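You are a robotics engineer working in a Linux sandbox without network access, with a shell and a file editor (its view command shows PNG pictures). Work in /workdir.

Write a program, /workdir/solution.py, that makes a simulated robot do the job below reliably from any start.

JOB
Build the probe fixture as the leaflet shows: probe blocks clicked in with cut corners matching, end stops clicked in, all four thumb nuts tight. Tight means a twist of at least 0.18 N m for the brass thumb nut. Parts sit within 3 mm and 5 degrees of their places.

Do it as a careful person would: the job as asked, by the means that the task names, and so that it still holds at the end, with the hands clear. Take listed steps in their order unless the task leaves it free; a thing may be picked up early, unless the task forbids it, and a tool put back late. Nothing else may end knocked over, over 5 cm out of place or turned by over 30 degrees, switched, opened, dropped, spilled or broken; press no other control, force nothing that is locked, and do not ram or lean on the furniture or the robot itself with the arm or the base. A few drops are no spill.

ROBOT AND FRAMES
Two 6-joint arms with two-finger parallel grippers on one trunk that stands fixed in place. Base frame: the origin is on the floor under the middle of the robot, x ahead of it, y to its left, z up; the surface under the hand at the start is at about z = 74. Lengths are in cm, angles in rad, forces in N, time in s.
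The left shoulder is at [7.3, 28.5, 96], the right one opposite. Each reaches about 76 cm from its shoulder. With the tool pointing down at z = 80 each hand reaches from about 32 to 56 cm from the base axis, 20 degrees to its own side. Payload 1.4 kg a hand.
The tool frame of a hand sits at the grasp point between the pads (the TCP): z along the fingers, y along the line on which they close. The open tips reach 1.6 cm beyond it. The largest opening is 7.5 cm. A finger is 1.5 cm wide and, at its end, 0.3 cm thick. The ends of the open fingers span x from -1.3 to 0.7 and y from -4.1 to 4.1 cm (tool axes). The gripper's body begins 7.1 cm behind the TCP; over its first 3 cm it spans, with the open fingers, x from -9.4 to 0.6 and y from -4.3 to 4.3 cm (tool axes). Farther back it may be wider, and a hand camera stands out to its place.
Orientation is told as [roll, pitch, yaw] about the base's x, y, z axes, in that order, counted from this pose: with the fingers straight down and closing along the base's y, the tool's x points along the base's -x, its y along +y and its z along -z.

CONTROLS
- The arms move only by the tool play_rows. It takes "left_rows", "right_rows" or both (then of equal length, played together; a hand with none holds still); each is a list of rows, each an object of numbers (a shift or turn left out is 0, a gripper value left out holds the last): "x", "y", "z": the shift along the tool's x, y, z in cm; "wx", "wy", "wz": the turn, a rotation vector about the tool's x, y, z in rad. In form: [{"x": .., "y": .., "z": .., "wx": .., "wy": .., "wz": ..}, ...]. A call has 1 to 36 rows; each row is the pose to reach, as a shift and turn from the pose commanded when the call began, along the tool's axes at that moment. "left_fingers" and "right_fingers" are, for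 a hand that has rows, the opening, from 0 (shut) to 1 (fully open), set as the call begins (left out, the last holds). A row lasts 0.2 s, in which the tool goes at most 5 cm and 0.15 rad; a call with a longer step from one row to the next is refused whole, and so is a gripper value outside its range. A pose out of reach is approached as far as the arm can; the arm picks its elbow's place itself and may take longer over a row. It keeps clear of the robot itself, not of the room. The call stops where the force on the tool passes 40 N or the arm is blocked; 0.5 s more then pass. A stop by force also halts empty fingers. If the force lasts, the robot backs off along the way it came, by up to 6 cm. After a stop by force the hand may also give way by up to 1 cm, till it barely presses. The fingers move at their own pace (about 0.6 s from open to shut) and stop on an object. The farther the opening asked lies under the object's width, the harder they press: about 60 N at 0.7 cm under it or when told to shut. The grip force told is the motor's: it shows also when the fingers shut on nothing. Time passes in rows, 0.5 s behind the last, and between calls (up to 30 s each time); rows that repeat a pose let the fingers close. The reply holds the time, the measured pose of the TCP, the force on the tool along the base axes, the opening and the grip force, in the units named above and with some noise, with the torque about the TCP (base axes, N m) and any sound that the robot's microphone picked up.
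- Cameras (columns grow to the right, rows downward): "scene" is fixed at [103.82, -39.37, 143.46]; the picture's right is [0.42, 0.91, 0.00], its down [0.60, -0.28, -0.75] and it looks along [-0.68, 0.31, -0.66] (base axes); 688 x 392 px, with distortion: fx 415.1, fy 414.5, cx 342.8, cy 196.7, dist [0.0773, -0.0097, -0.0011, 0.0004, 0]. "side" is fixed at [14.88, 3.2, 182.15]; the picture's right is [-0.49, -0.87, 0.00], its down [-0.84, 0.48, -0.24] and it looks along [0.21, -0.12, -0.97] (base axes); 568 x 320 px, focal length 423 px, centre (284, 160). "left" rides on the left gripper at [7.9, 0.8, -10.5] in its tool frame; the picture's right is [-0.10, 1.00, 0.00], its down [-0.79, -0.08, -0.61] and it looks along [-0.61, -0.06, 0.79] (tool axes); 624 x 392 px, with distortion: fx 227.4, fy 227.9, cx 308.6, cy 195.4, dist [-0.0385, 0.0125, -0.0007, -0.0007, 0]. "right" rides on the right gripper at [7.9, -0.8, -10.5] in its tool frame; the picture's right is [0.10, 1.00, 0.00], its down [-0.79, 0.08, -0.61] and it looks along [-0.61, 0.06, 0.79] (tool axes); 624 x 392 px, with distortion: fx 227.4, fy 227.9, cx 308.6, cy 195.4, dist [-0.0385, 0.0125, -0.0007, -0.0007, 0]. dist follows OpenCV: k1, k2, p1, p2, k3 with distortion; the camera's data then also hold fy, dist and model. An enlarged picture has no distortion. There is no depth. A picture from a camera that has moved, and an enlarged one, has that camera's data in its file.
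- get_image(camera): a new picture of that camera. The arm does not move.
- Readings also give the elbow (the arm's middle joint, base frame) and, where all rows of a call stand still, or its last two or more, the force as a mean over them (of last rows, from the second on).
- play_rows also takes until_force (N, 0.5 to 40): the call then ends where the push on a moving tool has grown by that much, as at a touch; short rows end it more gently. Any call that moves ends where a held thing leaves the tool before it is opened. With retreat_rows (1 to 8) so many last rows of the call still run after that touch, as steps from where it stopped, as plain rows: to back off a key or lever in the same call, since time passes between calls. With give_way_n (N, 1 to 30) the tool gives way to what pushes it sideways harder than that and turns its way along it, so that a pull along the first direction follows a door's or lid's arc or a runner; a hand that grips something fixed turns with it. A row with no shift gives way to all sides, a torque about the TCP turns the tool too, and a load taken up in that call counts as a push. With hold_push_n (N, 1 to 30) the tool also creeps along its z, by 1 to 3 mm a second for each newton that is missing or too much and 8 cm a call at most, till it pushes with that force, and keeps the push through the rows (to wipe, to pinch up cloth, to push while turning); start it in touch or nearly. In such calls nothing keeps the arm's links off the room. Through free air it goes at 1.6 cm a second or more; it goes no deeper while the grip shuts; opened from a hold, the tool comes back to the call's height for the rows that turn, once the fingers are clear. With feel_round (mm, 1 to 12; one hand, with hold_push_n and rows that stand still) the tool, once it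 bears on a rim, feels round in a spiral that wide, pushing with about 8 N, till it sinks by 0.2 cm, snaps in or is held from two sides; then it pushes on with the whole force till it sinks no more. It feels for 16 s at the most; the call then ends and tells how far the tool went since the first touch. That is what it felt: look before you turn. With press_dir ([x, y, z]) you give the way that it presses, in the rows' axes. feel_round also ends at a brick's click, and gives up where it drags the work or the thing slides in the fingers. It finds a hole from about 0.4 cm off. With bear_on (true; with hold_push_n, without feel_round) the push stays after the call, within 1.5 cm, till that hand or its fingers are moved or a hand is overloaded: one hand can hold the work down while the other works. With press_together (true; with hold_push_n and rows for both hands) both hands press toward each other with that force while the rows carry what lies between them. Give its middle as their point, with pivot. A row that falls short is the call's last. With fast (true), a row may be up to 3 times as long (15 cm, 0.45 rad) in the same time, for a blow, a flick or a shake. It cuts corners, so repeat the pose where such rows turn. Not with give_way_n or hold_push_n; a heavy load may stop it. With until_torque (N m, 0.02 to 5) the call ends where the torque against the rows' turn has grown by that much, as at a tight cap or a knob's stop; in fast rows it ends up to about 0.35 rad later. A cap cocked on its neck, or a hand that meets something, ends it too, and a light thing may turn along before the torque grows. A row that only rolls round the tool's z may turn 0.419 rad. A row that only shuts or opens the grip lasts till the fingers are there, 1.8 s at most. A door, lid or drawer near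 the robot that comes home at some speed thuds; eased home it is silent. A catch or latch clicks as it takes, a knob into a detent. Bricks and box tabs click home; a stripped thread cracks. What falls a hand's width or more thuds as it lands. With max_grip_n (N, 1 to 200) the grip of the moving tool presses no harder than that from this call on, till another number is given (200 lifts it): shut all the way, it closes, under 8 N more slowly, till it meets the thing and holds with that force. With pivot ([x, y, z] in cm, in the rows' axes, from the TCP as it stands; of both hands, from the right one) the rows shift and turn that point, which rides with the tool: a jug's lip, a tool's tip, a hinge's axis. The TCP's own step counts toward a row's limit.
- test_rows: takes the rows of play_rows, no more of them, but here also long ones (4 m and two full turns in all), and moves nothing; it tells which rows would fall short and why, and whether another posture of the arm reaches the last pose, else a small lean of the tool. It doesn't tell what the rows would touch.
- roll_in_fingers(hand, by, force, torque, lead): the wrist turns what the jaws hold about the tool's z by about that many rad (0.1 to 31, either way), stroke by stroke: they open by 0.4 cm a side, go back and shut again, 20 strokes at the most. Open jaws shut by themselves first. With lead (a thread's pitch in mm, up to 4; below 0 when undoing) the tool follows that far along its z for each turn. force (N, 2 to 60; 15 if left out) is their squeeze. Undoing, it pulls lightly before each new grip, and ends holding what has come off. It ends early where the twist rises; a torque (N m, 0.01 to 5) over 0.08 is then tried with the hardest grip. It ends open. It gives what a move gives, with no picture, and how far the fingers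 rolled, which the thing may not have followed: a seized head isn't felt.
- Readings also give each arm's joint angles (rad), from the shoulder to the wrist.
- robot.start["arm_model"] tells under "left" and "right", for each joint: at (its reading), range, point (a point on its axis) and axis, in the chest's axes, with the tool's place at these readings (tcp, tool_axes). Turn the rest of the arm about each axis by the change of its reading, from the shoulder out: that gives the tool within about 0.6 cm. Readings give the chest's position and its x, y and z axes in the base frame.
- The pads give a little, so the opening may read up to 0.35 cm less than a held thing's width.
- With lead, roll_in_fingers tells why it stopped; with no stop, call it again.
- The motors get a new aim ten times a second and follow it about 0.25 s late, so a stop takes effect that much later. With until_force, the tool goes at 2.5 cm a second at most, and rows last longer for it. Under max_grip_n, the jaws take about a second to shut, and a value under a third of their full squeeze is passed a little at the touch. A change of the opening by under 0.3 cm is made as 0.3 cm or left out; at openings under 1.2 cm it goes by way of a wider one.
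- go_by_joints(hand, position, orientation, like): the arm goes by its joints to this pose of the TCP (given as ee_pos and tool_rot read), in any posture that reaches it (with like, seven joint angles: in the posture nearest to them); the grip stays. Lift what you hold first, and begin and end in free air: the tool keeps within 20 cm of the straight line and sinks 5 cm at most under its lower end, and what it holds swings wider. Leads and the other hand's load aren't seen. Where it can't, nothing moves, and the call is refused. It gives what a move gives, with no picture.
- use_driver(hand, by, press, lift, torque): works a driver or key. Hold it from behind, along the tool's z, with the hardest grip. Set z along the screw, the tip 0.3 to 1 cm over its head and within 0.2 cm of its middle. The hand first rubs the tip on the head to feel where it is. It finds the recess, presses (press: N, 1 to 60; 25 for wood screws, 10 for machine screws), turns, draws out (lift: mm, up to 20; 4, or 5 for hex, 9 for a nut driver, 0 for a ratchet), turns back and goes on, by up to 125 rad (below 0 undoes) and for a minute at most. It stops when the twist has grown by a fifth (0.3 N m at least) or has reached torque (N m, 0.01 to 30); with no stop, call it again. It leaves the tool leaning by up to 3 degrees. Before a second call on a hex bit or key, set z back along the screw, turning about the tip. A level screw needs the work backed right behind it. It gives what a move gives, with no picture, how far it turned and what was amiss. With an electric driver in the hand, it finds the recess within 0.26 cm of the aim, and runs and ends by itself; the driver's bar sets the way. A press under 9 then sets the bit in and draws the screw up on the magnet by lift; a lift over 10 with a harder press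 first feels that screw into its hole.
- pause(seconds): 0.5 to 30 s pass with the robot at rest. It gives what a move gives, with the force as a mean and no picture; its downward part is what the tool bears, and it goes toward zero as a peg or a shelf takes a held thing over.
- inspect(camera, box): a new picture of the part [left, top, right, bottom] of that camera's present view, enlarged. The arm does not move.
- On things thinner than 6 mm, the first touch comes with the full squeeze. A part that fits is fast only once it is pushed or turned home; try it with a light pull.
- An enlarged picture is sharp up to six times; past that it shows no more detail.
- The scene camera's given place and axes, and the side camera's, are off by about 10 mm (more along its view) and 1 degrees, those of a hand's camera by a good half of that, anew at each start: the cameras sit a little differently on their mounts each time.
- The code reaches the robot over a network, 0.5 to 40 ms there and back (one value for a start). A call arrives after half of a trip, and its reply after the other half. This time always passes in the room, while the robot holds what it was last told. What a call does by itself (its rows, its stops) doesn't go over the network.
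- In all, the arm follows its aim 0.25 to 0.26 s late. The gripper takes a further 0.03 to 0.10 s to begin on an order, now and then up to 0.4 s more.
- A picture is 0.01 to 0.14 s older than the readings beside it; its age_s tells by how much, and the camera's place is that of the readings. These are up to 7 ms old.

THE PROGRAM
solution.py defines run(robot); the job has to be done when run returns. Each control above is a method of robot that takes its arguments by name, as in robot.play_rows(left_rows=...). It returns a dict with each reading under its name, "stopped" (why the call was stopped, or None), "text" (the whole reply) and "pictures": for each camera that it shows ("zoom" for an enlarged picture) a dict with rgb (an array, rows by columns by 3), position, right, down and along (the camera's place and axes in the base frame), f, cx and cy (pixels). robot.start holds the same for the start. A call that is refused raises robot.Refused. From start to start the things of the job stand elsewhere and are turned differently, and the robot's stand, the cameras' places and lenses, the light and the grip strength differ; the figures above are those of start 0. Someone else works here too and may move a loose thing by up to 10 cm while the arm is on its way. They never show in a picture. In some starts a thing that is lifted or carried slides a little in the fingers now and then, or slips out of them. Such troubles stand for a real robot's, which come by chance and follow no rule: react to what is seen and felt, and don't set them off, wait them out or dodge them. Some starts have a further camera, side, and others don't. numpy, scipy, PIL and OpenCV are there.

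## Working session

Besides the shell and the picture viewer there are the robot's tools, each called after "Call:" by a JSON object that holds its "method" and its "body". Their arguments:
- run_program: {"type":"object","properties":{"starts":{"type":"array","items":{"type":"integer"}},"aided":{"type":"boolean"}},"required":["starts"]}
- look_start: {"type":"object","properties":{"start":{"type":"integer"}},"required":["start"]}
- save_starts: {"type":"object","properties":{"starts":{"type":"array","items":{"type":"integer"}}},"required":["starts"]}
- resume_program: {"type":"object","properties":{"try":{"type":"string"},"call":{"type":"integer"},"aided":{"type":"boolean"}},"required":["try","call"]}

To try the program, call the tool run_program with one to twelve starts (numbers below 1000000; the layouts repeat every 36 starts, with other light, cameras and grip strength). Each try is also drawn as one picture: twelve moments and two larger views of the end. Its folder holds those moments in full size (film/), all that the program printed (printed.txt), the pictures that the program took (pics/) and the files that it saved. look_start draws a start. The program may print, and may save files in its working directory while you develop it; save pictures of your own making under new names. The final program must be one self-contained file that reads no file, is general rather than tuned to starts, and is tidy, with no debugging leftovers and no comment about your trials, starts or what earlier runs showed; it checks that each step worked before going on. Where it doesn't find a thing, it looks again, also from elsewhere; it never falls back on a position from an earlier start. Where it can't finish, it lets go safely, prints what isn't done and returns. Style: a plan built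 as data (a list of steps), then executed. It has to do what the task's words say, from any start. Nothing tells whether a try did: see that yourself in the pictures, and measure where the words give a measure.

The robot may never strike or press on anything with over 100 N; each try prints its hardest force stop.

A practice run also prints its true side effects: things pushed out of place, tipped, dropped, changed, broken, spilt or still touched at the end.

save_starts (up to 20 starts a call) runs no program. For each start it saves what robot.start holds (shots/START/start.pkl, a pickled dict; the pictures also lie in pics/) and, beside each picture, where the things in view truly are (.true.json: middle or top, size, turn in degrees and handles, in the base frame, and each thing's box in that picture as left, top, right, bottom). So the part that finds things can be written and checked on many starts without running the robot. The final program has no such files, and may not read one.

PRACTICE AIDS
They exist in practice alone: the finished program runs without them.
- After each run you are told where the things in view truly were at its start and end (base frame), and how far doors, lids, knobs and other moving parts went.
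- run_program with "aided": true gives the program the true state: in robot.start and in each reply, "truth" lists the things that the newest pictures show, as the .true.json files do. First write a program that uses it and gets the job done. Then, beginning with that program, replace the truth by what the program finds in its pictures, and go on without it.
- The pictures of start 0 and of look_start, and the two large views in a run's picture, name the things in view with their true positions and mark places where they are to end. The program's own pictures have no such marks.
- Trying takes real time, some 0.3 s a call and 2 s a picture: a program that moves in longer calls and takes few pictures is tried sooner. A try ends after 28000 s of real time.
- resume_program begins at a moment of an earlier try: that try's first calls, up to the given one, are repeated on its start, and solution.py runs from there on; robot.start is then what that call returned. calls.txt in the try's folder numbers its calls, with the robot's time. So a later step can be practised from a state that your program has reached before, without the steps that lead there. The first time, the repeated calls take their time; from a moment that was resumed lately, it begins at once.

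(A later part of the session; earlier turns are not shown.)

```bash
cd /workdir && cat src/j_skills.py
```

```text
# ---------------------------------------------------------------- taking, carrying and fitting parts

PECKS = 0.13 * np.array([(0, 0), (0, 0), (1, 0), (-1, 0), (0, 1), (0, -1), (1.3, 1.3), (-1.3, -1.3), (1.3, -1.3), (-1.3, 1.3),
                         (2.3, 0), (-2.3, 0), (0, 2.3), (0, -2.3)])
THREAD_PITCH, THREAD_LENGTH = 0.125, 0.8
TIGHT_TWIST = 0.28      # N m, with a margin over what the job asks for


def squeezed(kind, hand):
    """A part's pose in the tool's frame once the pads have lined it up."""
    middle, across = apply(hand, kind.middle), hand[1, :3]
    face = unit(across * [1, 1, 0]) if kind.round and abs(across[2]) < 0.7 else np.round(across / np.abs(across).max() * 0.5001)
    R = turn_between(hand[:3, :3] @ face, [0, 1, 0]) @ hand[:3, :3]
    return pose(R, middle * [1, 0, 1] - R @ kind.middle)


def slide_prior(arm):
    """Information on a held part's pose, in its own axes.

    Its distance from the camera hardly shows, so a small part may only slide across the line of sight and downward.
    """
    across, down = unit(np.cross(apply(arm.hand, arm.held.kind.middle) - arm.model.eye[:3, 3], [0, 1, 0])), arm.tool[2, :3] * [1, 0, 1]
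    ways = np.eye(3)[::2] if arm.held.kind is PLATES else unit(across + 3 * (across @ down) * down)[None]
    spread, R = np.diag(np.square([0.03, 0.03, 0.03, 0.005, 0.03, 0.005])), np.kron(np.eye(2), arm.hand[:3, :3])
    spread[:3, :3] += 0.3 ** 2 * ways.T @ ways
    return R.T @ np.linalg.inv(spread) @ R


def check_hold(cell, arm):
    """Makes sure that the arm still has its part, and sees if it has slid.  False if the picture leaves a doubt."""
    part, kind = arm.held, arm.held.kind
    part.T = arm.tool @ arm.hand
    if arm.width < 0.5:
        arm.held = None
        cell.lose(part)
    middle, pic = part.middle, None
    if kind is not PLATES:
        pic = arm.look_at(middle)
        if arm.grip_view and displacement(arm.grip_view, pic, [apply(arm.grip_view.T @ inv(pic.T), solid) for solid in part.placed()]) < 0.08:
            return True
    seen = cell.see(arm, part, slide_prior(arm), 0.8, pic)
    if norm(part.middle - middle) >= kind.blur:
        log("SLID", six(inv(arm.tool) @ part.T @ inv(arm.hand)) * [10, 10, 10, 57, 57, 57])
        arm.hand, pic = inv(arm.tool) @ part.T, pic and arm.look_at(part.middle)
    part.T, arm.grip_view = arm.tool @ arm.hand, pic
    return seen


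def grasp(cell, part, move):
    """Closes the fingers on a part."""
    arm, kind = move.arm, part.kind
    log("pick", part.name, arm.name, f"cost {move.cost:.1f} open {move.opening:.1f} lean {math.degrees(math.acos(-(move.start @ move.hold)[2, 2])):.0f}", "rest", None if move.rest is None else six(move.rest), "askew" * move.askew)
    cell.mishaps.append((arm, move.start @ move.hold))
    cell.go(arm, above(move.start @ move.hold, HOVER), move.opening)
    cell.sight(arm)
    part.T, part.sure = move.start, False
    if not cell.see(arm, part, prior_of(part.T, 0.5, 0.12, 0.01, 0.04), 1.2):
        if kind is PLATES:
            cell.lose(part)
        raise Trouble(f"the {part.name} doesn't lie as it did")
    if norm(part.middle - apply(move.start, kind.middle)) > 1.2:
        raise Trouble(f"the {part.name} has been moved")
    T = part.T @ move.hold
    arm.follow(arm.line(above(T, 3.0)), 0.6)
    for height in (2.0, 1.0, 0.0, 0.0, 0.0):
        miss = arm.step_to(above(T, height))
        if not height and (norm(miss * [1, 1, 0.6]) < 0.12 or miss[2] > 0.7):
            break
    log("down", miss * 10)
    if norm(miss) > 0.5:
        raise Trouble(f"the fingers didn't get down round the {part.name}")
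    hand = inv(arm.tool) @ part.T
    arm.grip(0, max_grip_n=15 if move.askew else kind.grip)
    log("gripped", arm.width, move.width, arm.miss(T) * 10)
    if not (arm.width > 0.8 if move.askew else -0.3 < arm.width - move.width < 0.12):
        arm.grip(move.opening)
        raise Trouble(f"the fingers didn't close on the {part.name} properly")
    hand[:3, 3] = (hand[:3, 3] + (inv(arm.tool) @ part.T)[:3, 3]) / 2
    arm.held, arm.hand, arm.grip_view = part, hand if move.askew else squeezed(kind, hand), None
    cell.forget_views()
    cell.hints = [part.middle]


def pick(cell, part, move):
    grasp(cell, part, move)
    move.arm.rise(HOVER, 0.4)
    if not move.askew and not check_hold(cell, move.arm):
        raise Trouble(f"the {part.name} doesn't sit in the fingers as it should")
    cell.mishaps.pop()


def let_go(arm, room):
    """Opens the fingers by so much and lifts the hand clear."""
    arm.held.T, arm.held = arm.tool @ arm.hand, None
    arm.grip(arm.width + room)
    arm.rise(HOVER + 0.5, 0.5)


def put_down(cell, arm, rest):
    """Rests the part on the table."""
    part, kind = arm.held, arm.held.kind
    cell.go(arm, above(rest @ inv(arm.hand), HOVER))
    cell.sight(arm)
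    if arm.width < 0.5:
        check_hold(cell, arm)
    arm.follow(arm.line(shift(z=0.9) @ rest @ inv(arm.hand)), 0.5)
    arm.step_to(shift(z=-0.25) @ rest @ inv(arm.hand))
    arm.push(0.5)
    let_go(arm, WIDE)
    settled = levelled(rest, resting_side(rest)[0])
    part.T, part.sure = rested(kind, settled[:3, :3], part.middle * [1, 1, 0]), False


def set_aside(cell, arm):
    """Rests the part wherever and however that is easiest."""
    kind = arm.held.kind
    sides = [np.eye(3)] + [R(k * math.pi / 2) for R in (rot_x, rot_y) for k in (1, -1) if kind is not PLATES]
    turns = np.array(ALL_ROUND) @ np.array(sides + [(arm.tool @ arm.hand)[:3, :3]])[:, None]
    rests = rested(kind, turns[:, None], cell.free_spots(arm.held)[:, None])
    tools = rests @ inv(arm.hand)
    costs = rest_costs(arm, tools, cell.others(arm.held)) + 20 * ramp(clearance([], tools, 2.0), 0.2, -1.0) + 2 * (np.arange(len(turns)) > 0)[:, None, None]
    if not np.isfinite(costs).any():
        raise Trouble(f"there is no place to put the {kind.name} down")
    put_down(cell, arm, rests[np.unravel_index(costs.argmin(), costs.shape)])


def set_down_here(cell, arm):
    """Lowers the part as far as there is room and lets go of it."""
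    part, tools = arm.held, pose(p=-np.arange(0, 40, 0.25)[:, None] * UP) @ arm.tool
    free = (clearance(cell.others(part), tools[1:], 2.0, arm.load) > -0.1) & (arm.slack(arm.joints(tools[1:])) > 0.01)
    arm.follow(arm.line(tools[np.cumprod(free).sum()]), 0.35)
    let_go(arm, WIDE)
    part.sure = False


def fetch(cell, kind, goal, sweep):
    """Brings a loose part of a kind into a hand, held so that it can go to the goal.  Returns the arm."""
    def shun(arm, tools):
        blind = cell.trunk.hides(part.middle, (shift(z=HOVER) @ tools @ arm.model.eye)[..., :3, 3], 0.8)
        return 6 * blind + sum(3 * bump(tools[..., :3, 3], T[:3, 3], 1.5)
                               * ramp(np.einsum("...ij,ij", tools[..., :3, :3], T[:3, :3]), 2.6, 3)
                               for who, T in cell.mishaps if who is arm)

    def turn(part):
        away = norm((part.middle - goal[:3, 3])[:2])
        return away > 3, part.failures, not part.sure, away

    for part in sorted(cell.loose(kind), key=turn):
        part.failures += 1
        for _ in range(7):
            cell.examine(part)
            move = plan_move(cell.arms, part, kind.copies(goal)[:24], sweep, cell.things,
                             [] if kind is PLATES else cell.free_spots(part), shun)
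            if not np.isfinite(move.cost):
                log("no grasp", part.name, part.middle)
                break
            pick(cell, part, move)
            if move.rest is None:
                return move.arm
            put_down(cell, move.arm, move.rest)
    raise Trouble(f"no way was found to take the {kind.name} to its place")


def choose_goal(cell, arm, goal):
    """The best of the poses that leave the held part as it is at the goal, and the room to open the fingers there."""
    kind = arm.held.kind
    goals = kind.copies(goal)
    tools = goals @ inv(arm.hand)
    gaps = np.array([clearance(cell.others(arm.held), tools, round(arm.width + more, 1), cap=0.4) for more in (0.0, NARROW, WIDE)])
    costs = reach_costs(arm, tools, cell.others(arm.held), 0.015) + 10 * ramp(gaps[1], 0.4, -0.6) + 0.2 * np.nan_to_num(np.abs(arm.joints(tools) - arm.q).max(-1))
    best = costs.argmin()
    log("goal", round(costs[best], 1), gaps[:, best], f"lean {math.degrees(math.acos(-tools[best, 2, 2])):.0f} slack {arm.slack(arm.joints(tools[best])):.2f}")
    if not np.isfinite(costs[best]) or gaps[0, best] < -0.25:
        raise Trouble(f"the {kind.name} can't be fitted the way it is held")
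    return goals[best], WIDE if gaps[2, best] > 0.3 else NARROW if gaps[1, best] > 0.05 else 0.45


def offset(arm, goal):
    """The held part's shift from the goal."""
    return (arm.tool @ arm.hand)[:3, 3] - goal[:3, 3]


def touch_down(cell, arm, goal, mouth, nudge, force):
    """Lines the held part up just over the mouth of its place, so high above the goal, and lowers it onto that."""
    def over(height):
        return shift(*nudge, mouth + height) @ goal @ inv(arm.hand)

    arm.follow(arm.line(over(1.6)), 0.5)
    arm.relax()
    arm.step_to(over(1.0), arm.hand[:3, 3])
    cell.sight(arm)
    check_hold(cell, arm)
    for _ in range(3):
        if norm(arm.step_to(over(0.45), arm.hand[:3, 3])[:2]) < 0.12:
            break
    log("above", six(inv(goal) @ arm.tool @ arm.hand)[3:] * 57, offset(arm, goal) * 10)
    arm.step_to(over(-0.35), arm.hand[:3, 3])
    arm.push(force)
    log("touched", nudge * 10, offset(arm, goal) * 10)


def carry(cell, arm, goal, mouth):
    """Takes the held part to high over the goal and looks at both."""
    cell.go(arm, shift(z=max(HOVER, mouth + 1.8)) @ goal @ inv(arm.hand))
    cell.sight(arm)
    if not check_hold(cell, arm):
        raise Trouble(f"the {arm.held.name} doesn't sit in the fingers as it should")


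def enter(cell, arm, goal, mouth):
    """Feeds the held part into the mouth of its socket, trying all round.  Returns whether it went in."""
    for nudge in PECKS:
        touch_down(cell, arm, goal, mouth, nudge, 3.5)
        if mouth - 0.2 < offset(arm, goal)[2] < mouth:
            arm.push(8, 8, 3.5)
            log("shoved", offset(arm, goal) * 10)
        if arm.latched or offset(arm, goal)[2] < mouth - 0.22:
            return True
        arm.push(0)
    return False


def feel_round(arm, goal, mouth, force):
    """Slides the held part in a spiral over the mouth of its place, till it drops.  Returns its sideways shift then."""
    for turns in np.linspace(0.3, 4.3, 56).reshape(7, -1):
        if offset(arm, goal)[2] < mouth - 0.45:
            break
        spiral = pose(p=rot_z(2 * math.pi * turns)[:, :, 0] * 0.11 * turns[:, None] + (mouth - 0.05) * UP)
        arm.follow(arm.joints(spiral @ goal @ inv(arm.hand)), 0.04, force)
        log("spiral", round(turns[-1], 1), offset(arm, goal) * 10)
    return offset(arm, goal)[:2]


def feed(arm, goal, nudge):
    """Lowers the held part in short steps, so that it presses little, as far as it goes.  Returns its height then."""
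    before, height = np.inf, offset(arm, goal)[2]
    while height > 0.15 and before - height > 0.2:
        arm.step_to(shift(*nudge, max(height - 0.8, -0.15)) @ goal @ inv(arm.hand), arm.hand[:3, 3])
        before, height = height, offset(arm, goal)[2]
        log("lowered", offset(arm, goal) * 10)
    return height


def holds_fast(arm):
    """Whether what the fingers hold resists a light pull."""
    start = arm.tool
    arm.rise(0.9, 0.3)
    risen = arm.tool[2, 3] - start[2, 3]
    log("pull", round(risen, 2))
    if risen < 0.3:
        arm.push(0)
    return risen < 0.3


def confirm(cell, arm, part, goal, upward, needed=1):
    """Takes a part that has been let go as fitted once so many looks, each from another side, show it at the goal."""
    point, ways = apply(goal, part.kind.middle), []
    while needed:
        if len(ways) == 4:
            part.sure = False
            raise Trouble(f"the {part.name} doesn't sit in its place")
        part.T = goal
        if ways:
            arm = cell.look_from(point, part, (0.55, 0.95), lambda way: 3 * np.min([norm(way - w) for w in ways], 0).clip(0, 0.7))
        else:
            cell.sight(arm)
        ways.append(unit(arm.camera[:3, 3] - point))
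        found = cell.see(arm, part, prior_of(goal, 0.3, 0.25, 0.03, 0.05), 0.6)
        away = part.T[:3, 3] - goal[:3, 3]
        needed -= bool(found and norm(away[:2]) < 0.4 and abs(away[2]) < upward and tilt_of(inv(goal) @ part.T) < 5 * DEG)
    part.fixed, cell.hints = True, []


def press(arm):
    """Pushes the held part down harder and harder till it clicks."""
    for force in (10, 17, 23, 28, 33, 38):
        if not arm.latched:
            arm.push(force, force, 3.5)
            log("press", force, arm.tool[:3, 3], arm.force)
    for ease in (1.5, 0.5):
        arm.push(ease)


def click_in(cell, kind, goal):
    """Sets a block or an end stop into its socket and presses it home."""
    arm = fetch(cell, kind, goal, 0)
    part, mouth = arm.held, 0.6
    goal, room = choose_goal(cell, arm, goal)
    carry(cell, arm, goal, mouth)
    arm.latched = False
    if not enter(cell, arm, goal, mouth):
        part.refusals += 1
        part.keyed = part.refusals % 2 == 0     # its cut corners are looked at again; the next time it is just turned round
        if part.keyed:
            arm.hand, arm.grip_view = arm.hand @ pose(rot_z(math.pi)), None
        raise Trouble(f"the {kind.name} doesn't go into its socket")
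    for tries_left in (2, 1, 0):
        press(arm)
        if not arm.latched and not tries_left:
            arm.latched = holds_fast(arm)
            if not arm.latched:
                raise Trouble(f"the {kind.name} didn't click in")
        let_go(arm, room)
        if arm.latched:
            break
        part.T = shift(z=0.15) @ goal
        move = plan_press(cell.arms, part, cell.others(part))
        arm, room = move.arm, move.opening - move.width
        arm.latched = False
        grasp(cell, part, move)
    confirm(cell, arm, part, goal, 0.35)
    part.T, part.marks = goal, [(BLOCK[1], kind.colour, {})] * (kind in BLOCKS)


def slip_over(cell, kind, goal):
    """Lowers a spring over its post, or the plate over all four."""
    fall = 1.5 * (kind is SPRINGS)      # a spring slides down the last of its post by itself
    arm = fetch(cell, kind, shift(z=fall) @ goal, 0)
    goal, room = choose_goal(cell, arm, shift(z=fall) @ goal)
    part, mouth = arm.held, POST_TOP - goal[2, 3]
    carry(cell, arm, goal, mouth)
    for nudge in PECKS:
        touch_down(cell, arm, goal, mouth, nudge, 1.0 + kind.weight)
        if kind is PLATES:
            nudge = feel_round(arm, goal, mouth, 1.0 + kind.weight)
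        if feed(arm, goal, nudge) < mouth / 2:
            break
        arm.push(0)
    else:
        raise Trouble(f"the {kind.name} doesn't go over the posts")
    arm.push(kind.weight)
    let_go(arm, room)
    if kind is SPRINGS:
        confirm(cell, arm, part, shift(z=-fall) @ goal, 0.5, 2)
        part.T = shift(z=-fall) @ goal
    else:
        confirm(cell, arm, part, goal, 0.3)


def widest_arc(cell, arm, nut, holds, place):
    """The hold that lets the arm turn a nut the farthest in one stroke, and the nut's poses along that stroke."""
    poses = pose(rot_z(-np.arange(48) * 7.5 * DEG), place)
    tools = poses @ holds[:, None]
    good = (arm.slack(arm.joints(tools)) > 0.08) & (arm.slack(arm.joints(shift(z=HOVER) @ tools)) > 0.02)
    if good.any():
        good[good] = clearance(cell.others(nut), tools[good], 3.8, cap=0.5) > 0.3
    runs = np.cumprod([np.roll(good, -k, 1) for k in range(36)], 0).sum(0)
    worth = runs * (1 - 0.8 * np.arccos(np.clip(-tools[..., 2, 2], -1, 1)) ** 2)
    k, first = np.unravel_index(worth.argmax(), worth.shape)
    return holds[k], poses[(first + np.arange(runs[k, first])) % len(poses)]


def progress(arm, way):
    """The index of the posture of a way that the arm is nearest to."""
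    return int(norm(way - arm.q).argmin())


def on_post(nut, goal):
    return norm((nut.T - goal)[:2, 3]) < 0.5 and nut.T[2, 2] > 0.98 and goal[2, 3] - 0.5 < nut.T[2, 3] < POST_TOP + 0.4


def start_nut(cell, goal):
    """Sets a nut on its post and turns it till the thread has caught.  Returns the nut."""
    arm = fetch(cell, NUTS, goal, 5)
    nut, mouth = arm.held, THREAD_LENGTH + 0.1
    poses = shift(z=-THREAD_LENGTH) @ widest_arc(cell, arm, nut, inv(arm.hand)[None], goal[:3, 3] + THREAD_LENGTH * UP)[1]
    log("arc", len(poses))
    if len(poses) < 5:
        raise Trouble("the nut can't be turned the way it is held")
    poses = poses[max(len(poses) - 20, 0) // 2:][:20]
    carry(cell, arm, poses[0], mouth)
    for nudge in PECKS:
        touch_down(cell, arm, poses[0], mouth, nudge, 2.5)
        height = offset(arm, goal)[2]
        arm.follow(arm.joints(shift(z=height) @ poses @ inv(arm.hand)), push=2.5)
        log("first stroke", offset(arm, goal) * 10)
        arm.push(0)
        if holds_fast(arm):
            let_go(arm, NARROW + 0.5)
            nut.T, nut.sure = shift(z=THREAD_LENGTH - 0.05) @ goal, True
            return nut
        arm.follow(arm.joints(shift(z=mouth + 0.8) @ poses[::-1] @ inv(arm.hand)))
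    raise Trouble("the nut doesn't catch on its thread")


def run_down(cell, nut, goal):
    """Turns a nut that sits on its thread, stroke by stroke, till the twist shows that it is tight."""
    holds = Holds.of(NUTS)
    holds = holds.tools[np.abs(holds.pitches) < 50 * DEG, 0]
    options = [(arm, *widest_arc(cell, arm, nut, holds, goal[:3, 3])) for arm in cell.arms]
    arm, hold, poses = max(options, key=lambda option: len(option[2]) * (1.4 if option[0] in cell.out else 1))
    if len(poses) < 6:
        raise Trouble("the nut can't be reached for turning")
    log("run down", arm.name, len(poses), f"lean {math.degrees(math.acos(-hold[2, 2])):.0f}")
    opening, advance = 3.8, THREAD_PITCH * (len(poses) - 1) / len(PITCHES)
    cell.go(arm, shift(z=HOVER) @ poses[0] @ hold, opening)
    cell.sight(arm)
    if not cell.see(arm, nut, prior_of(nut.T, 0.1, 0.3, 0.03, 0.01), 0.6) or not on_post(nut, goal):
        nut.sure = False
        raise Trouble("the nut is not on its post")
    height, stops = np.clip(nut.T[2, 3] - goal[2, 3], 0, THREAD_LENGTH), 0
    arm.follow(arm.line(shift(z=height) @ poses[0] @ hold), 0.5)
    for _ in range(int((height + 0.35) / advance) + 4):
        start, way = shift(z=height) @ poses[0] @ hold, arm.joints(shift(z=height) @ poses @ hold)
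        if progress(arm, way):
            arm.follow(way[progress(arm, way)::-1], 2.0, fast=True)
        arm.relax()
        for _ in range(2):
            if norm(arm.miss(start) * [1, 1, 0.5]) > 0.12:
                arm.step_to(start)
        arm.grip(0, max_grip_n=NUTS.grip)
        if arm.width < 2.0:
            nut.sure = False
            raise Trouble("the nut is not on its post")
        arm.push(0)
        stopped = arm.follow(way, until_torque=TIGHT_TWIST)
        log("stroke", round(height, 2), stopped and stopped[:50], progress(arm, way), arm.miss(shift(z=height) @ poses[progress(arm, way)] @ hold) * 10)
        stops = stops + 1 if stopped and "torque" in stopped else 0
        arm.grip(opening)
        if stops > 1 and progress(arm, way) < 6:
            arm.rise(HOVER)
            confirm(cell, arm, nut, goal, 0.4)
            return
        height = max(height - advance * progress(arm, way) / (len(way) - 1), 0)
    raise Trouble("the nut doesn't get tight")


def screw_on(cell, kind, goal):
    """Starts a nut on its post, unless one is there already, and tightens it."""
    for nut in [nut for nut in cell.parts(kind) if on_post(nut, goal)]:
        cell.examine(nut)
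    nut = next((nut for nut in cell.parts(kind) if on_post(nut, goal)), None) or start_nut(cell, goal)
    run_down(cell, nut, goal)
    nut.T = goal
```

```bash
cd /workdir && cat src/d_arm.py src/k_plan.py
```

```text
# ---------------------------------------------------------------- the arms

SHOULDER, UPPER_ARM, FOREARM, FOREARM_BEND, WRIST_LINK = 2.0, 26.4, 25.224, 0.24017, 7.39
WRIST_TO_TCP = np.array([4.40, 0.0, 16.64])
REAL_JOINTS = [0, 1, 3, 4, 5, 6]
FRICTION = np.array([0.15, 0.33, 0.2, 0.2, 0.27, 0.27]) * DEG
STIFFNESS = np.array([80.0, 80.0, 80.0, 10.0, 10.0, 10.0])  # of the joints' springs, N m per rad
STRAIGHTEST = 0.5       # the elbow's reading below which the arm is too stretched to be guided
RESTING = np.array([0.0, 0.2, 1.5, 1.2, 1.57, 0.0])     # a posture well clear of the table and the trunk
MAX_OPENING = 7.5
PAD = np.array([-0.05, 0.0, 0.95])  # the middle of a finger's end, in the tool's frame
ROW_KEYS = ("x", "y", "z", "wx", "wy", "wz")


def forward(q, side):
    """Tool pose, joint places and joint axes in the arm's own frame; q may hold many postures."""
    q = np.asarray(q, float)
    plane = rot_z(side * q[..., 0])
    pitch = np.cumsum(q[..., 1:4], -1)
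    shoulder = SHOULDER * plane[..., 0]
    elbow = shoulder + UPPER_ARM * (plane @ rot_y(pitch[..., 0]))[..., 2]
    wrist = elbow + FOREARM * (plane @ rot_y(pitch[..., 1] - FOREARM_BEND))[..., 2]
    link = plane @ rot_y(pitch[..., 2])
    centre = wrist + WRIST_LINK * link[..., 2]
    hand = link @ rot_x(side * (q[..., 4] - math.pi / 2))
    R = hand @ rot_z(side * q[..., 5])
    places = np.stack([0 * shoulder, shoulder, elbow, wrist, centre, centre], -2)
    axes = np.stack([side * plane[..., 2]] + [plane[..., 1]] * 3 + [side * hand[..., 0], side * hand[..., 2]], -2)
    return pose(R, centre + R @ WRIST_TO_TCP), places, axes


def inverse(T, side):
    """Joint angles for tool poses in the arm's own frame; NaN where out of reach."""
    R = T[..., :3, :3]
    centre = T[..., :3, 3] - R @ WRIST_TO_TCP
    heading = np.arctan2(centre[..., 1], centre[..., 0])
    local = rot_z(-heading) @ R
    swing = -np.arcsin(np.clip(local[..., 1, 2], -1, 1))
    pitch = np.arctan2(local[..., 0, 2], local[..., 2, 2]) % (2 * math.pi)
    rest = rot_x(-swing) @ rot_y(-pitch) @ local
    out = norm(centre[..., :2]) - SHOULDER - WRIST_LINK * np.sin(pitch)
    up = centre[..., 2] - WRIST_LINK * np.cos(pitch)
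    cosine = (out ** 2 + up ** 2 - UPPER_ARM ** 2 - FOREARM ** 2) / (2 * UPPER_ARM * FOREARM)
    bend = np.arccos(np.where(np.abs(cosine) < 1, cosine, np.nan))
    lean = np.arctan2(out, up) - np.arctan2(FOREARM * np.sin(bend), UPPER_ARM + FOREARM * np.cos(bend))
    elbow = bend + FOREARM_BEND
    return np.stack([side * heading, lean, elbow, pitch - lean - elbow, side * swing + math.pi / 2,
                     side * np.arctan2(rest[..., 1, 0], rest[..., 0, 0])], -1)


def gravity_torques(T, places, axes):
    """Rough joint torques (N m) of the links' weight."""
    hand = T[..., :3, 3] + T[..., :3, :3] @ np.array([-3.8, 0.0, -11.7])
    middles = (places[..., 1:4, :] + places[..., 2:5, :]) / 2
    links = [(1.2, middles[..., 0, :], 2), (1.0, middles[..., 1, :], 3), (0.45, middles[..., 2, :], 4), (1.2, hand, 6)]
    torque = np.zeros(axes.shape[:-1])
    for mass, middle, borne_by in links:
        lever = middle[..., None, :] - places[..., :borne_by, :]
        torque[..., :borne_by] += 0.098 * mass * np.cross(axes[..., :borne_by, :], -lever)[..., 2]
    return torque


def twists(frame):
    """Matrix that turns a small motion in a frame's own axes into the same motion in the outer ones."""
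    R, p = frame[..., :3, :3], frame[..., :3, 3]
    turn = np.concatenate([np.cross(p[..., None], R, axis=-2), R], -2)
    return np.concatenate([np.concatenate([R, 0 * R], -2), turn], -1)


def softened(information, scatter):
    """The information that is left of a measurement with this much scatter on top."""
    return np.linalg.solve(np.eye(6) + information @ scatter, information)


class ArmModel:
    """Turns joint readings into true poses, and learns how from sights of the board and the fingertips."""

    MOUNT, EYE, OFFSET, SAG, PLAY = (slice(6 * i, 6 * i + 6) for i in range(5))
    SPREAD = np.r_[3.0, 3.0, 1.5, 0.6 * DEG, 1.0 * DEG, 6 * DEG,
                   0.5, 0.5, 0.9, 0.6 * DEG, 0.6 * DEG, 0.6 * DEG,
                   np.array([1e-3, 0.7, 0.7, 2.5, 2.5, 2.5]) * DEG,
                   np.array([1e-3, 0.05, 0.1, 0.25, 0.4, 0.2]) * DEG,
                   np.array([1e-3, 1e-3, 1e-3, 0.2, 0.15, 0.15]) * DEG]
    SCATTER = np.diag(np.square([0.04, 0.04, 0.04, 0.1 * DEG, 0.1 * DEG, 0.1 * DEG]))
    FINGER_SCATTER = np.diag(np.square([0.02, 0.02, 0.03, 0.2 * DEG, 0.5 * DEG, 0.2 * DEG]))

    def __init__(self, side, mount, eye):
        self.side, self.told_mount, self.told_eye = side, mount, eye
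        self.sights, self.fingers = [], []
        self.covariance = np.diag(self.SPREAD ** 2)
        self.set(np.zeros(30))

    def set(self, x):
        self.x = x
        self.mount, self.eye = self.told_mount @ motion(x[self.MOUNT]), self.told_eye @ motion(x[self.EYE])

    def bend(self, q):
        torque = gravity_torques(*forward(q, self.side))
        return self.x[self.OFFSET] + self.x[self.SAG] * torque + self.x[self.PLAY] * np.tanh(torque / 0.08)

    def tool(self, q):
        return self.mount @ forward(q + self.bend(q), self.side)[0]

    def joints(self, T):
        """The readings at which the tool truly is at T."""
        q = inverse(inv(self.mount) @ T, self.side)
        return q - self.bend(q - self.x[self.OFFSET])

    def camera_slopes(self, q):
        """Camera poses, and how each parameter moves them (about the board's origin, in its axes)."""
        torque = gravity_torques(*forward(q, self.side))
        T, places, axes = forward(q + self.bend(q), self.side)
        camera = self.mount @ T @ self.eye
        axes = axes @ self.mount[:3, :3].T
        joint = np.swapaxes(np.concatenate([np.cross(apply(self.mount, places), axes), axes], -1), -1, -2)
        blocks = [np.broadcast_to(twists(self.mount), joint.shape), twists(camera), joint,
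                  joint * torque[..., None, :], joint * np.tanh(torque / 0.08)[..., None, :]]
        return camera, np.concatenate(blocks, -1)

    def doubt(self, q):
        """Covariance of the board's pose as it will appear to the camera at q."""
        J = self.camera_slopes(q)[1]
        return J @ self.covariance @ J.T + self.SCATTER

    def add_sight(self, q, camera, information):
        self.sights.append((q, camera, softened(information, self.SCATTER)))
        del self.sights[12:-60]
        self.learn()

    def add_fingers(self, fit):
        """Takes in the tool's pose as fitted in the camera's frame."""
        self.fingers.append(fit)
        self.learn()

    def learn(self):
        for _ in range(3):
            A, b = np.diag(self.SPREAD ** -2), -self.x / self.SPREAD ** 2
            if self.sights:
                q, seen, weight = (np.array(column) for column in zip(*self.sights))
                camera, J = self.camera_slopes(q)
                E = camera @ inv(seen)
                error = np.c_[E[:, :3, 3], rotvec(E[:, :3, :3])]
                misfit = np.einsum("ni,nij,nj->n", error, weight, error)
                JW = np.swapaxes(J, 1, 2) @ weight / (1 + misfit / (12 + 2 * np.median(misfit)))[:, None, None]
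                A, b = A + (JW @ J).sum(0), b - (JW @ error[..., None]).sum(0)[:, 0]
            for fit in self.fingers:
                J, weight = twists(self.eye), softened(fit.information, self.FINGER_SCATTER)
                A[self.EYE, self.EYE] += J.T @ weight @ J
                b[self.EYE] -= J.T @ weight @ six(self.eye @ fit.T)
            self.covariance = np.linalg.inv(A)
            self.set(self.x + self.covariance @ b)


def eased(steps):
    """Fractions of a way, one a row, that start and end gently; no step exceeds 1 / steps."""
    if steps <= 0.3:
        return np.ones(1)
    n = int(math.ceil(1.25 * steps + 1.5))
    while True:
        t = (np.arange(n) + 0.5) / n
        speed = np.minimum(1, np.minimum(t * n / 1.6, (1 - t) * n / 2.6))
        if speed.max() / speed.sum() * steps <= 1:
            return np.cumsum(speed) / speed.sum()
        n += 1


def above(tools, height):
    """Tool poses drawn back by a height, as steeply as open fingers can slide off what lies between them."""
    across = tools[..., :3, 1]
    way = UP - across * across[..., 2:]
    return pose(p=height * way / np.maximum(way[..., 2:], 0.4)) @ tools


class Arm:
    """One arm with its gripper and camera.  Poses are true ones, in the board's frame."""

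    def __init__(self, robot, name, world_from_base):
        self.robot, self.name, self.side = robot, name, 1 if name == "right" else -1
        start = robot.start
        layout = start["arm_model"][name]
        self.root = shift(*(np.array(start["chest position"]) + [*layout["point"][0][:2], layout["point"][1][2]]))
        self.limits = np.array(layout["range"])[REAL_JOINTS]
        self.take(start)
        self.lens = {k: v for k, v in start["pictures"][name].items() if k != "rgb"}
        self.frame = np.array(start["pictures"][name]["rgb"].shape[1::-1])
        eye = inv(self.root @ self.read) @ camera_pose(self.lens)
        self.model = ArmModel(self.side, world_from_base @ self.root, eye)
        self.aim = self.read
        self.correction = np.eye(4)
        self.latched, self.pushing, self.lag = False, 0.0, np.zeros(3)
        self.held = self.hand = self.grip_view = None   # the part in the fingers, its pose in the tool's frame, its picture

    def take(self, reply):
        """Stores a reply's readings."""
        self.reply = reply
        roll, pitch, yaw = reply[self.name + "_tool_rot"]
        R = rot_z(yaw) @ rot_y(pitch) @ rot_x(roll) @ TOOL_DOWN
        self.read = inv(self.root) @ pose(R, reply[self.name + "_ee_pos"])
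        q, coarse = inverse(self.read, self.side), np.array(reply[self.name + "_joint angles"])[REAL_JOINTS]
        self.q = q if np.abs(q - coarse).max() < 0.02 else coarse
        self.width = reply[self.name + "_gripper_width"]
        self.force = np.array(reply.get(self.name + "_mean force", reply[self.name + "_force"]))

    @property
    def tool(self):
        return self.correction @ self.model.tool(self.q)

    @property
    def camera(self):
        return self.tool @ self.model.eye

    @property
    def load(self):
        return None if self.held is None else apply(self.hand, self.held.kind.points)

    def joints(self, T):
        return self.model.joints(inv(self.correction) @ T)

    def slack(self, q):
        """How far postures stay from the joints' ends and from the stretched elbow; below 0 if unusable."""
        slack = np.minimum((q - self.limits[:, 0]).min(-1), (self.limits[:, 1] - q).min(-1))
        return np.nan_to_num(np.minimum(slack, (q[..., 2] - STRAIGHTEST - 0.03) / 1.2), nan=-1.0)

    def poses_for(self, q):
        """The poses to send for these aims of the joints, kept within what the joints can do."""
        q = q + np.maximum(STRAIGHTEST - q[..., 2:3], 0) * [0, -0.5, 1, -0.5, 0, 0]
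        return forward(np.clip(q, self.limits[:, 0] + 0.01, self.limits[:, 1] - 0.01), self.side)[0]

    def call(self, control, **arguments):
        """Uses one of the robot's controls, and listens for a catch that snaps shut or pops open."""
        reply = getattr(self.robot, control)(**arguments)
        for sound in re.findall("snap|click|pop", reply["text"]):
            log("heard", sound)
            self.latched = sound != "pop"
        return reply

    def play(self, aims, opening=None, **options):
        """Sends the motors through these aims, a row or more each.  Returns why it stopped, if it did."""
        way, stretch = [], 3 if options.get("fast") else 1
        for before, T in zip([self.aim, *aims], aims):
            step = six(inv(before) @ T)
            n = int(max(norm(step[:3]) / 4.8, norm(step[3:]) / 0.145) / stretch) + 1
            way += [before @ motion(step * (k + 1) / n) for k in range(n)]
        if opening is not None:
            options[self.name + "_fingers"] = float(np.clip(opening / MAX_OPENING, 0, 1))
        for first in range(0, len(way), 36):
            part = way[first:first + 36]
            rows = [dict(zip(ROW_KEYS, six(inv(self.aim) @ T).round(5).tolist())) for T in part]
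            self.take(self.call("play_rows", **{self.name + "_rows": rows}, **options))
            self.aim = part[-1]
            stopped = self.reply["stopped"] or ("out of reach" if "out of reach" in self.reply["text"] else None)
            if stopped:
                log("stopped", stopped, re.findall("as the arm can.*", self.reply["text"]))
                self.relax()
                return stopped
        return None

    def relax(self):
        """Makes the pose that the arm has its aim: it then presses on nothing, and the aim is known exactly."""
        self.aim, self.pushing, name = self.read, 0.0, self.name
        self.take(self.call("go_by_joints", hand=name, position=self.reply[name + "_ee_pos"],
                            orientation=self.reply[name + "_tool_rot"], like=self.reply[name + "_joint angles"]))

    def grip(self, opening, rows=1, **options):
        self.play([self.aim] * rows, opening, **options)

    def lead_for(self, q, force, point):
        """How far the joints' aims must lie beyond q for the tool to exert a force (N) at a point."""
        _, places, axes = forward(q + self.model.bend(q), self.side)
        mount = self.correction @ self.model.mount
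        moments = np.cross(np.expand_dims(point, -2) - apply(mount, places), force) / 100
        return (axes @ mount[:3, :3].T * moments).sum(-1) / STIFFNESS

    def strain(self, postures, rows):
        """Moves the joints' aims straight from posture to posture, wherever the joints themselves are held."""
        now = inverse(self.aim, self.side)
        way = [np.where(np.isfinite(now), now, self.q)]
        for q in postures:
            way += list(np.linspace(way[-1], q, int(max(rows, np.abs(q - way[-1]).sum() / 0.13 + 1)) + 1)[1:])
        return self.play(self.poses_for(np.array(way[1:])))

    def bearing(self, q, push=0.0):
        """The joints' lead with which the tool bears its load and pushes it down with so many newtons."""
        middle, weight = (PAD, 0.0) if self.held is None else (apply(self.hand, self.held.kind.middle), self.held.kind.weight)
        T = self.correction @ self.model.tool(q)
        return self.lead_for(q, UP * (weight - push), T[..., :3, 3] + T[..., :3, :3] @ middle)

    def push(self, *forces):
        """Pushes straight down from where the tool stands, with one force after the other.

        A call must not end on a hard push: the soft wrist then trails so far that it counts as blocked.
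        """
        self.pushing = forces[-1]
        return self.strain([self.q + self.bearing(self.q, force) for force in forces], 3)

    def aims_through(self, postures, speed=1.0, push=0.0):
        """Timed aims that take the joints through the postures; they lead each joint by its friction."""
        way = np.array([self.q, *postures])
        fine = np.concatenate([np.linspace(a, b, 8, endpoint=False) for a, b in zip(way, way[1:])] + [way[-1:]])
        T = forward(fine, self.side)[0]
        steps = inv(T[:-1]) @ T[1:]
        cost = np.maximum(norm(steps[:, :3, 3]) / 3.9, norm(rotvec(steps[:, :3, :3])) / 0.12) / speed
        total = np.r_[0, np.cumsum(cost + 1e-9)]
        marks = eased(total[-1]) * total[-1]
        rows = np.stack([np.interp(marks, total, column) for column in fine.T], -1)
        lead = np.nan_to_num(inverse(self.aim, self.side) - self.q) - self.bearing(self.q, self.pushing)
        lead, self.pushing = np.clip(lead, -4 * FRICTION, 4 * FRICTION), push
        bound, aims = np.maximum(FRICTION, np.abs(lead)), []
        low, high = np.where(lead < 0, -bound, -FRICTION), np.where(lead > 0, bound, FRICTION)
        for row, step in zip(rows, np.diff(rows, axis=0, prepend=self.q[None])):
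            fade = np.exp(-np.abs(step).max() / 0.15)
            low, high = -FRICTION + (low + FRICTION) * fade, FRICTION + (high - FRICTION) * fade
            lead = np.clip(lead + 5 * step, low, high)
            aims.append(row + lead)
        return self.poses_for(np.array(aims) + self.bearing(rows, push))

    def line(self, T, start=None):
        """Postures along the straight way of the tool to T."""
        start = self.tool if start is None else start
        way = six(inv(start) @ T)
        n = int(max(norm(way[:3]) / 1.5, norm(way[3:]) / 0.1)) + 1
        return self.joints(np.array([start @ motion(way * (k + 1) / n) for k in range(n)]))

    def follow(self, postures, speed=1.0, push=0.0, **options):
        if (self.slack(np.array(postures)) < 0).any():
            raise Trouble("the way is out of reach")
        self.lag = np.zeros(3)
        return self.play(self.aims_through(postures, speed, push), **options)

    def rise(self, height, speed=0.6):
        """Lifts the tool by a height, or as far as the arm reaches."""
        way = self.line(shift(z=height) @ self.tool if self.held else above(self.tool, height))
        way = way[np.cumprod(self.slack(way) > 0.005) > 0]
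        if len(way):
            self.follow(way, speed)

    def miss(self, T, point=PAD):
        """How far a point of the tool is from where the pose T has it."""
        return apply(self.tool, point) - apply(T, point)

    def step_to(self, T, point=PAD):
        """A short, slow move to T, aimed off by what a point of the tool has missed by in the steps before."""
        q = self.joints(shift(*-self.lag) @ T)
        if self.slack(q) < 0:
            raise Trouble("the way is out of reach")
        if self.strain([q + self.bearing(q)], 5):
            raise Trouble(f"the {self.name} arm was stopped on its way")
        miss = self.miss(T, point)
        self.lag, self.pushing = np.clip(self.lag + 0.6 * miss, -0.3, 0.3), 0.0
        return miss

    def look(self, points=None, border=6.0, max_zoom=6.0):
        """A picture from the hand camera, enlarged to the points (the whole view if left out)."""
        low, high = np.zeros(2), self.frame.astype(float)
        if points is not None:
            c = apply(inv(self.camera), points)
            xy = np.clip(c[:, :2] / np.maximum(c[:, 2:], 1.0), -1.6, 1.6)
            r2 = (xy ** 2).sum(1, keepdims=True)
            xy = xy * (1 + self.lens["dist"][0] * r2 + self.lens["dist"][1] * r2 ** 2)
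            uv = xy * self.lens["f"] + [self.lens["cx"], self.lens["cy"]]
            a, b = np.clip(uv.min(0) - border, low, high), np.clip(uv.max(0) + border, low, high)
            half = np.maximum((b - a) / 2, self.frame / max_zoom / 2.4)
            middle = np.clip((a + b) / 2, half, high - half)
            low, high = middle - half, middle + half
        data = self.call("inspect", camera=self.name, box=[round(float(v), 1) for v in (*low, *high)])["pictures"]["zoom"]
        pic = Picture(data, self.camera)
        pic.paint([apply(self.tool, solid) for solid in gripper_solids(self.width)],
                  pic.f * (0.008 if self.model.fingers else 0.09), pic.hidden)
        return pic

    def look_at(self, point, span=7):
        """A close-up of the square of this width around a point."""
        return self.look(point + box(span - 2, span - 2, -2, 2)).closeup(point, span)


# ---------------------------------------------------------------- the plan

@dataclass
class Step:
    task: str
    skill: callable
    kind: Kind
    carrier: str        # the thing that takes the part
    place: tuple        # the part's place on it


SIDES = {(True, True): "far left", (True, False): "far right", (False, True): "near left", (False, False): "near right"}


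def corner(at):
    return SIDES[at[0] > 0, at[1] > 0]


PLAN = ([Step(f"click in the {kind.name}", click_in, kind, "base", (*at, BOARD_TOP + 0.1)) for kind, at in zip(BLOCKS, SOCKETS)]
        + [Step(f"put a spring on the {corner(at)} post", slip_over, SPRINGS, "base", (*at, BOARD_TOP)) for at in POSTS]
        + [Step("lay the floating plate on the springs", slip_over, PLATES, "base", (0, 0, BOARD_TOP + 2.6))]
        + [Step(f"tighten a thumb nut on the {corner(at)} post", screw_on, NUTS, "base", (*at, BOARD_TOP + 2.6 + PLATE_TOP))
           for at in POSTS]
        + [Step(f"click in end stop {k + 1}", click_in, STOPS, PLATES.name, (*at, PLATE_TOP + 0.1)) for k, at in enumerate(POCKETS)])
ATTEMPTS = 8


def clear_hands(cell):
    """Lifts the working hand away and puts down what it holds."""
    for arm in list(cell.out):
        arm.push(0)
        if not arm.held and arm.reply[arm.name + "_gripper_force"] > 3:
            arm.grip(arm.width + NARROW)
        arm.rise(max(POST_TOP + 2 - arm.tool[2, 3], 1.5), 0.5)
        with contextlib.suppress(Trouble):
            if arm.held:
                set_aside(cell, arm)
        if arm.held:
            set_down_here(cell, arm)


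def carry_out(cell, step):
    """Tries a step till it has worked.  Returns what stood in its way if it never did."""
    trouble = None
    for _ in range(ATTEMPTS):
        try:
            if trouble:
                clear_hands(cell)
            step.skill(cell, step.kind, cell.named(step.carrier).T @ shift(*step.place))
            return None
        except (Trouble, cell.arms[0].robot.Refused) as error:
            log("TROUBLE", step.task, "-", error)
            trouble = error
    return trouble


def withdraw(cell):
    """Leaves both hands empty and clear of the work."""
    for action in (lambda: clear_hands(cell), lambda: [cell.park(arm) for arm in list(cell.out)]):
        try:
            action()
        except (Trouble, cell.arms[0].robot.Refused) as error:
            print("While withdrawing:", error)


def run(robot):
    cell, left = Cell(robot), list(PLAN)
    try:
        cell.survey()
        checkpoint(cell, 0)
        while left:
            trouble = carry_out(cell, left[0])
            if trouble:
                raise trouble
            log("DONE", left[0].task)
            left.pop(0)
            checkpoint(cell, len(PLAN) - len(left))
    except (Trouble, robot.Refused) as error:
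        print(f"Gave up: {error}. Not done: " + "; ".join(step.task for step in left) + ".")
    else:
        print("The probe fixture is built.")
    withdraw(cell)
```

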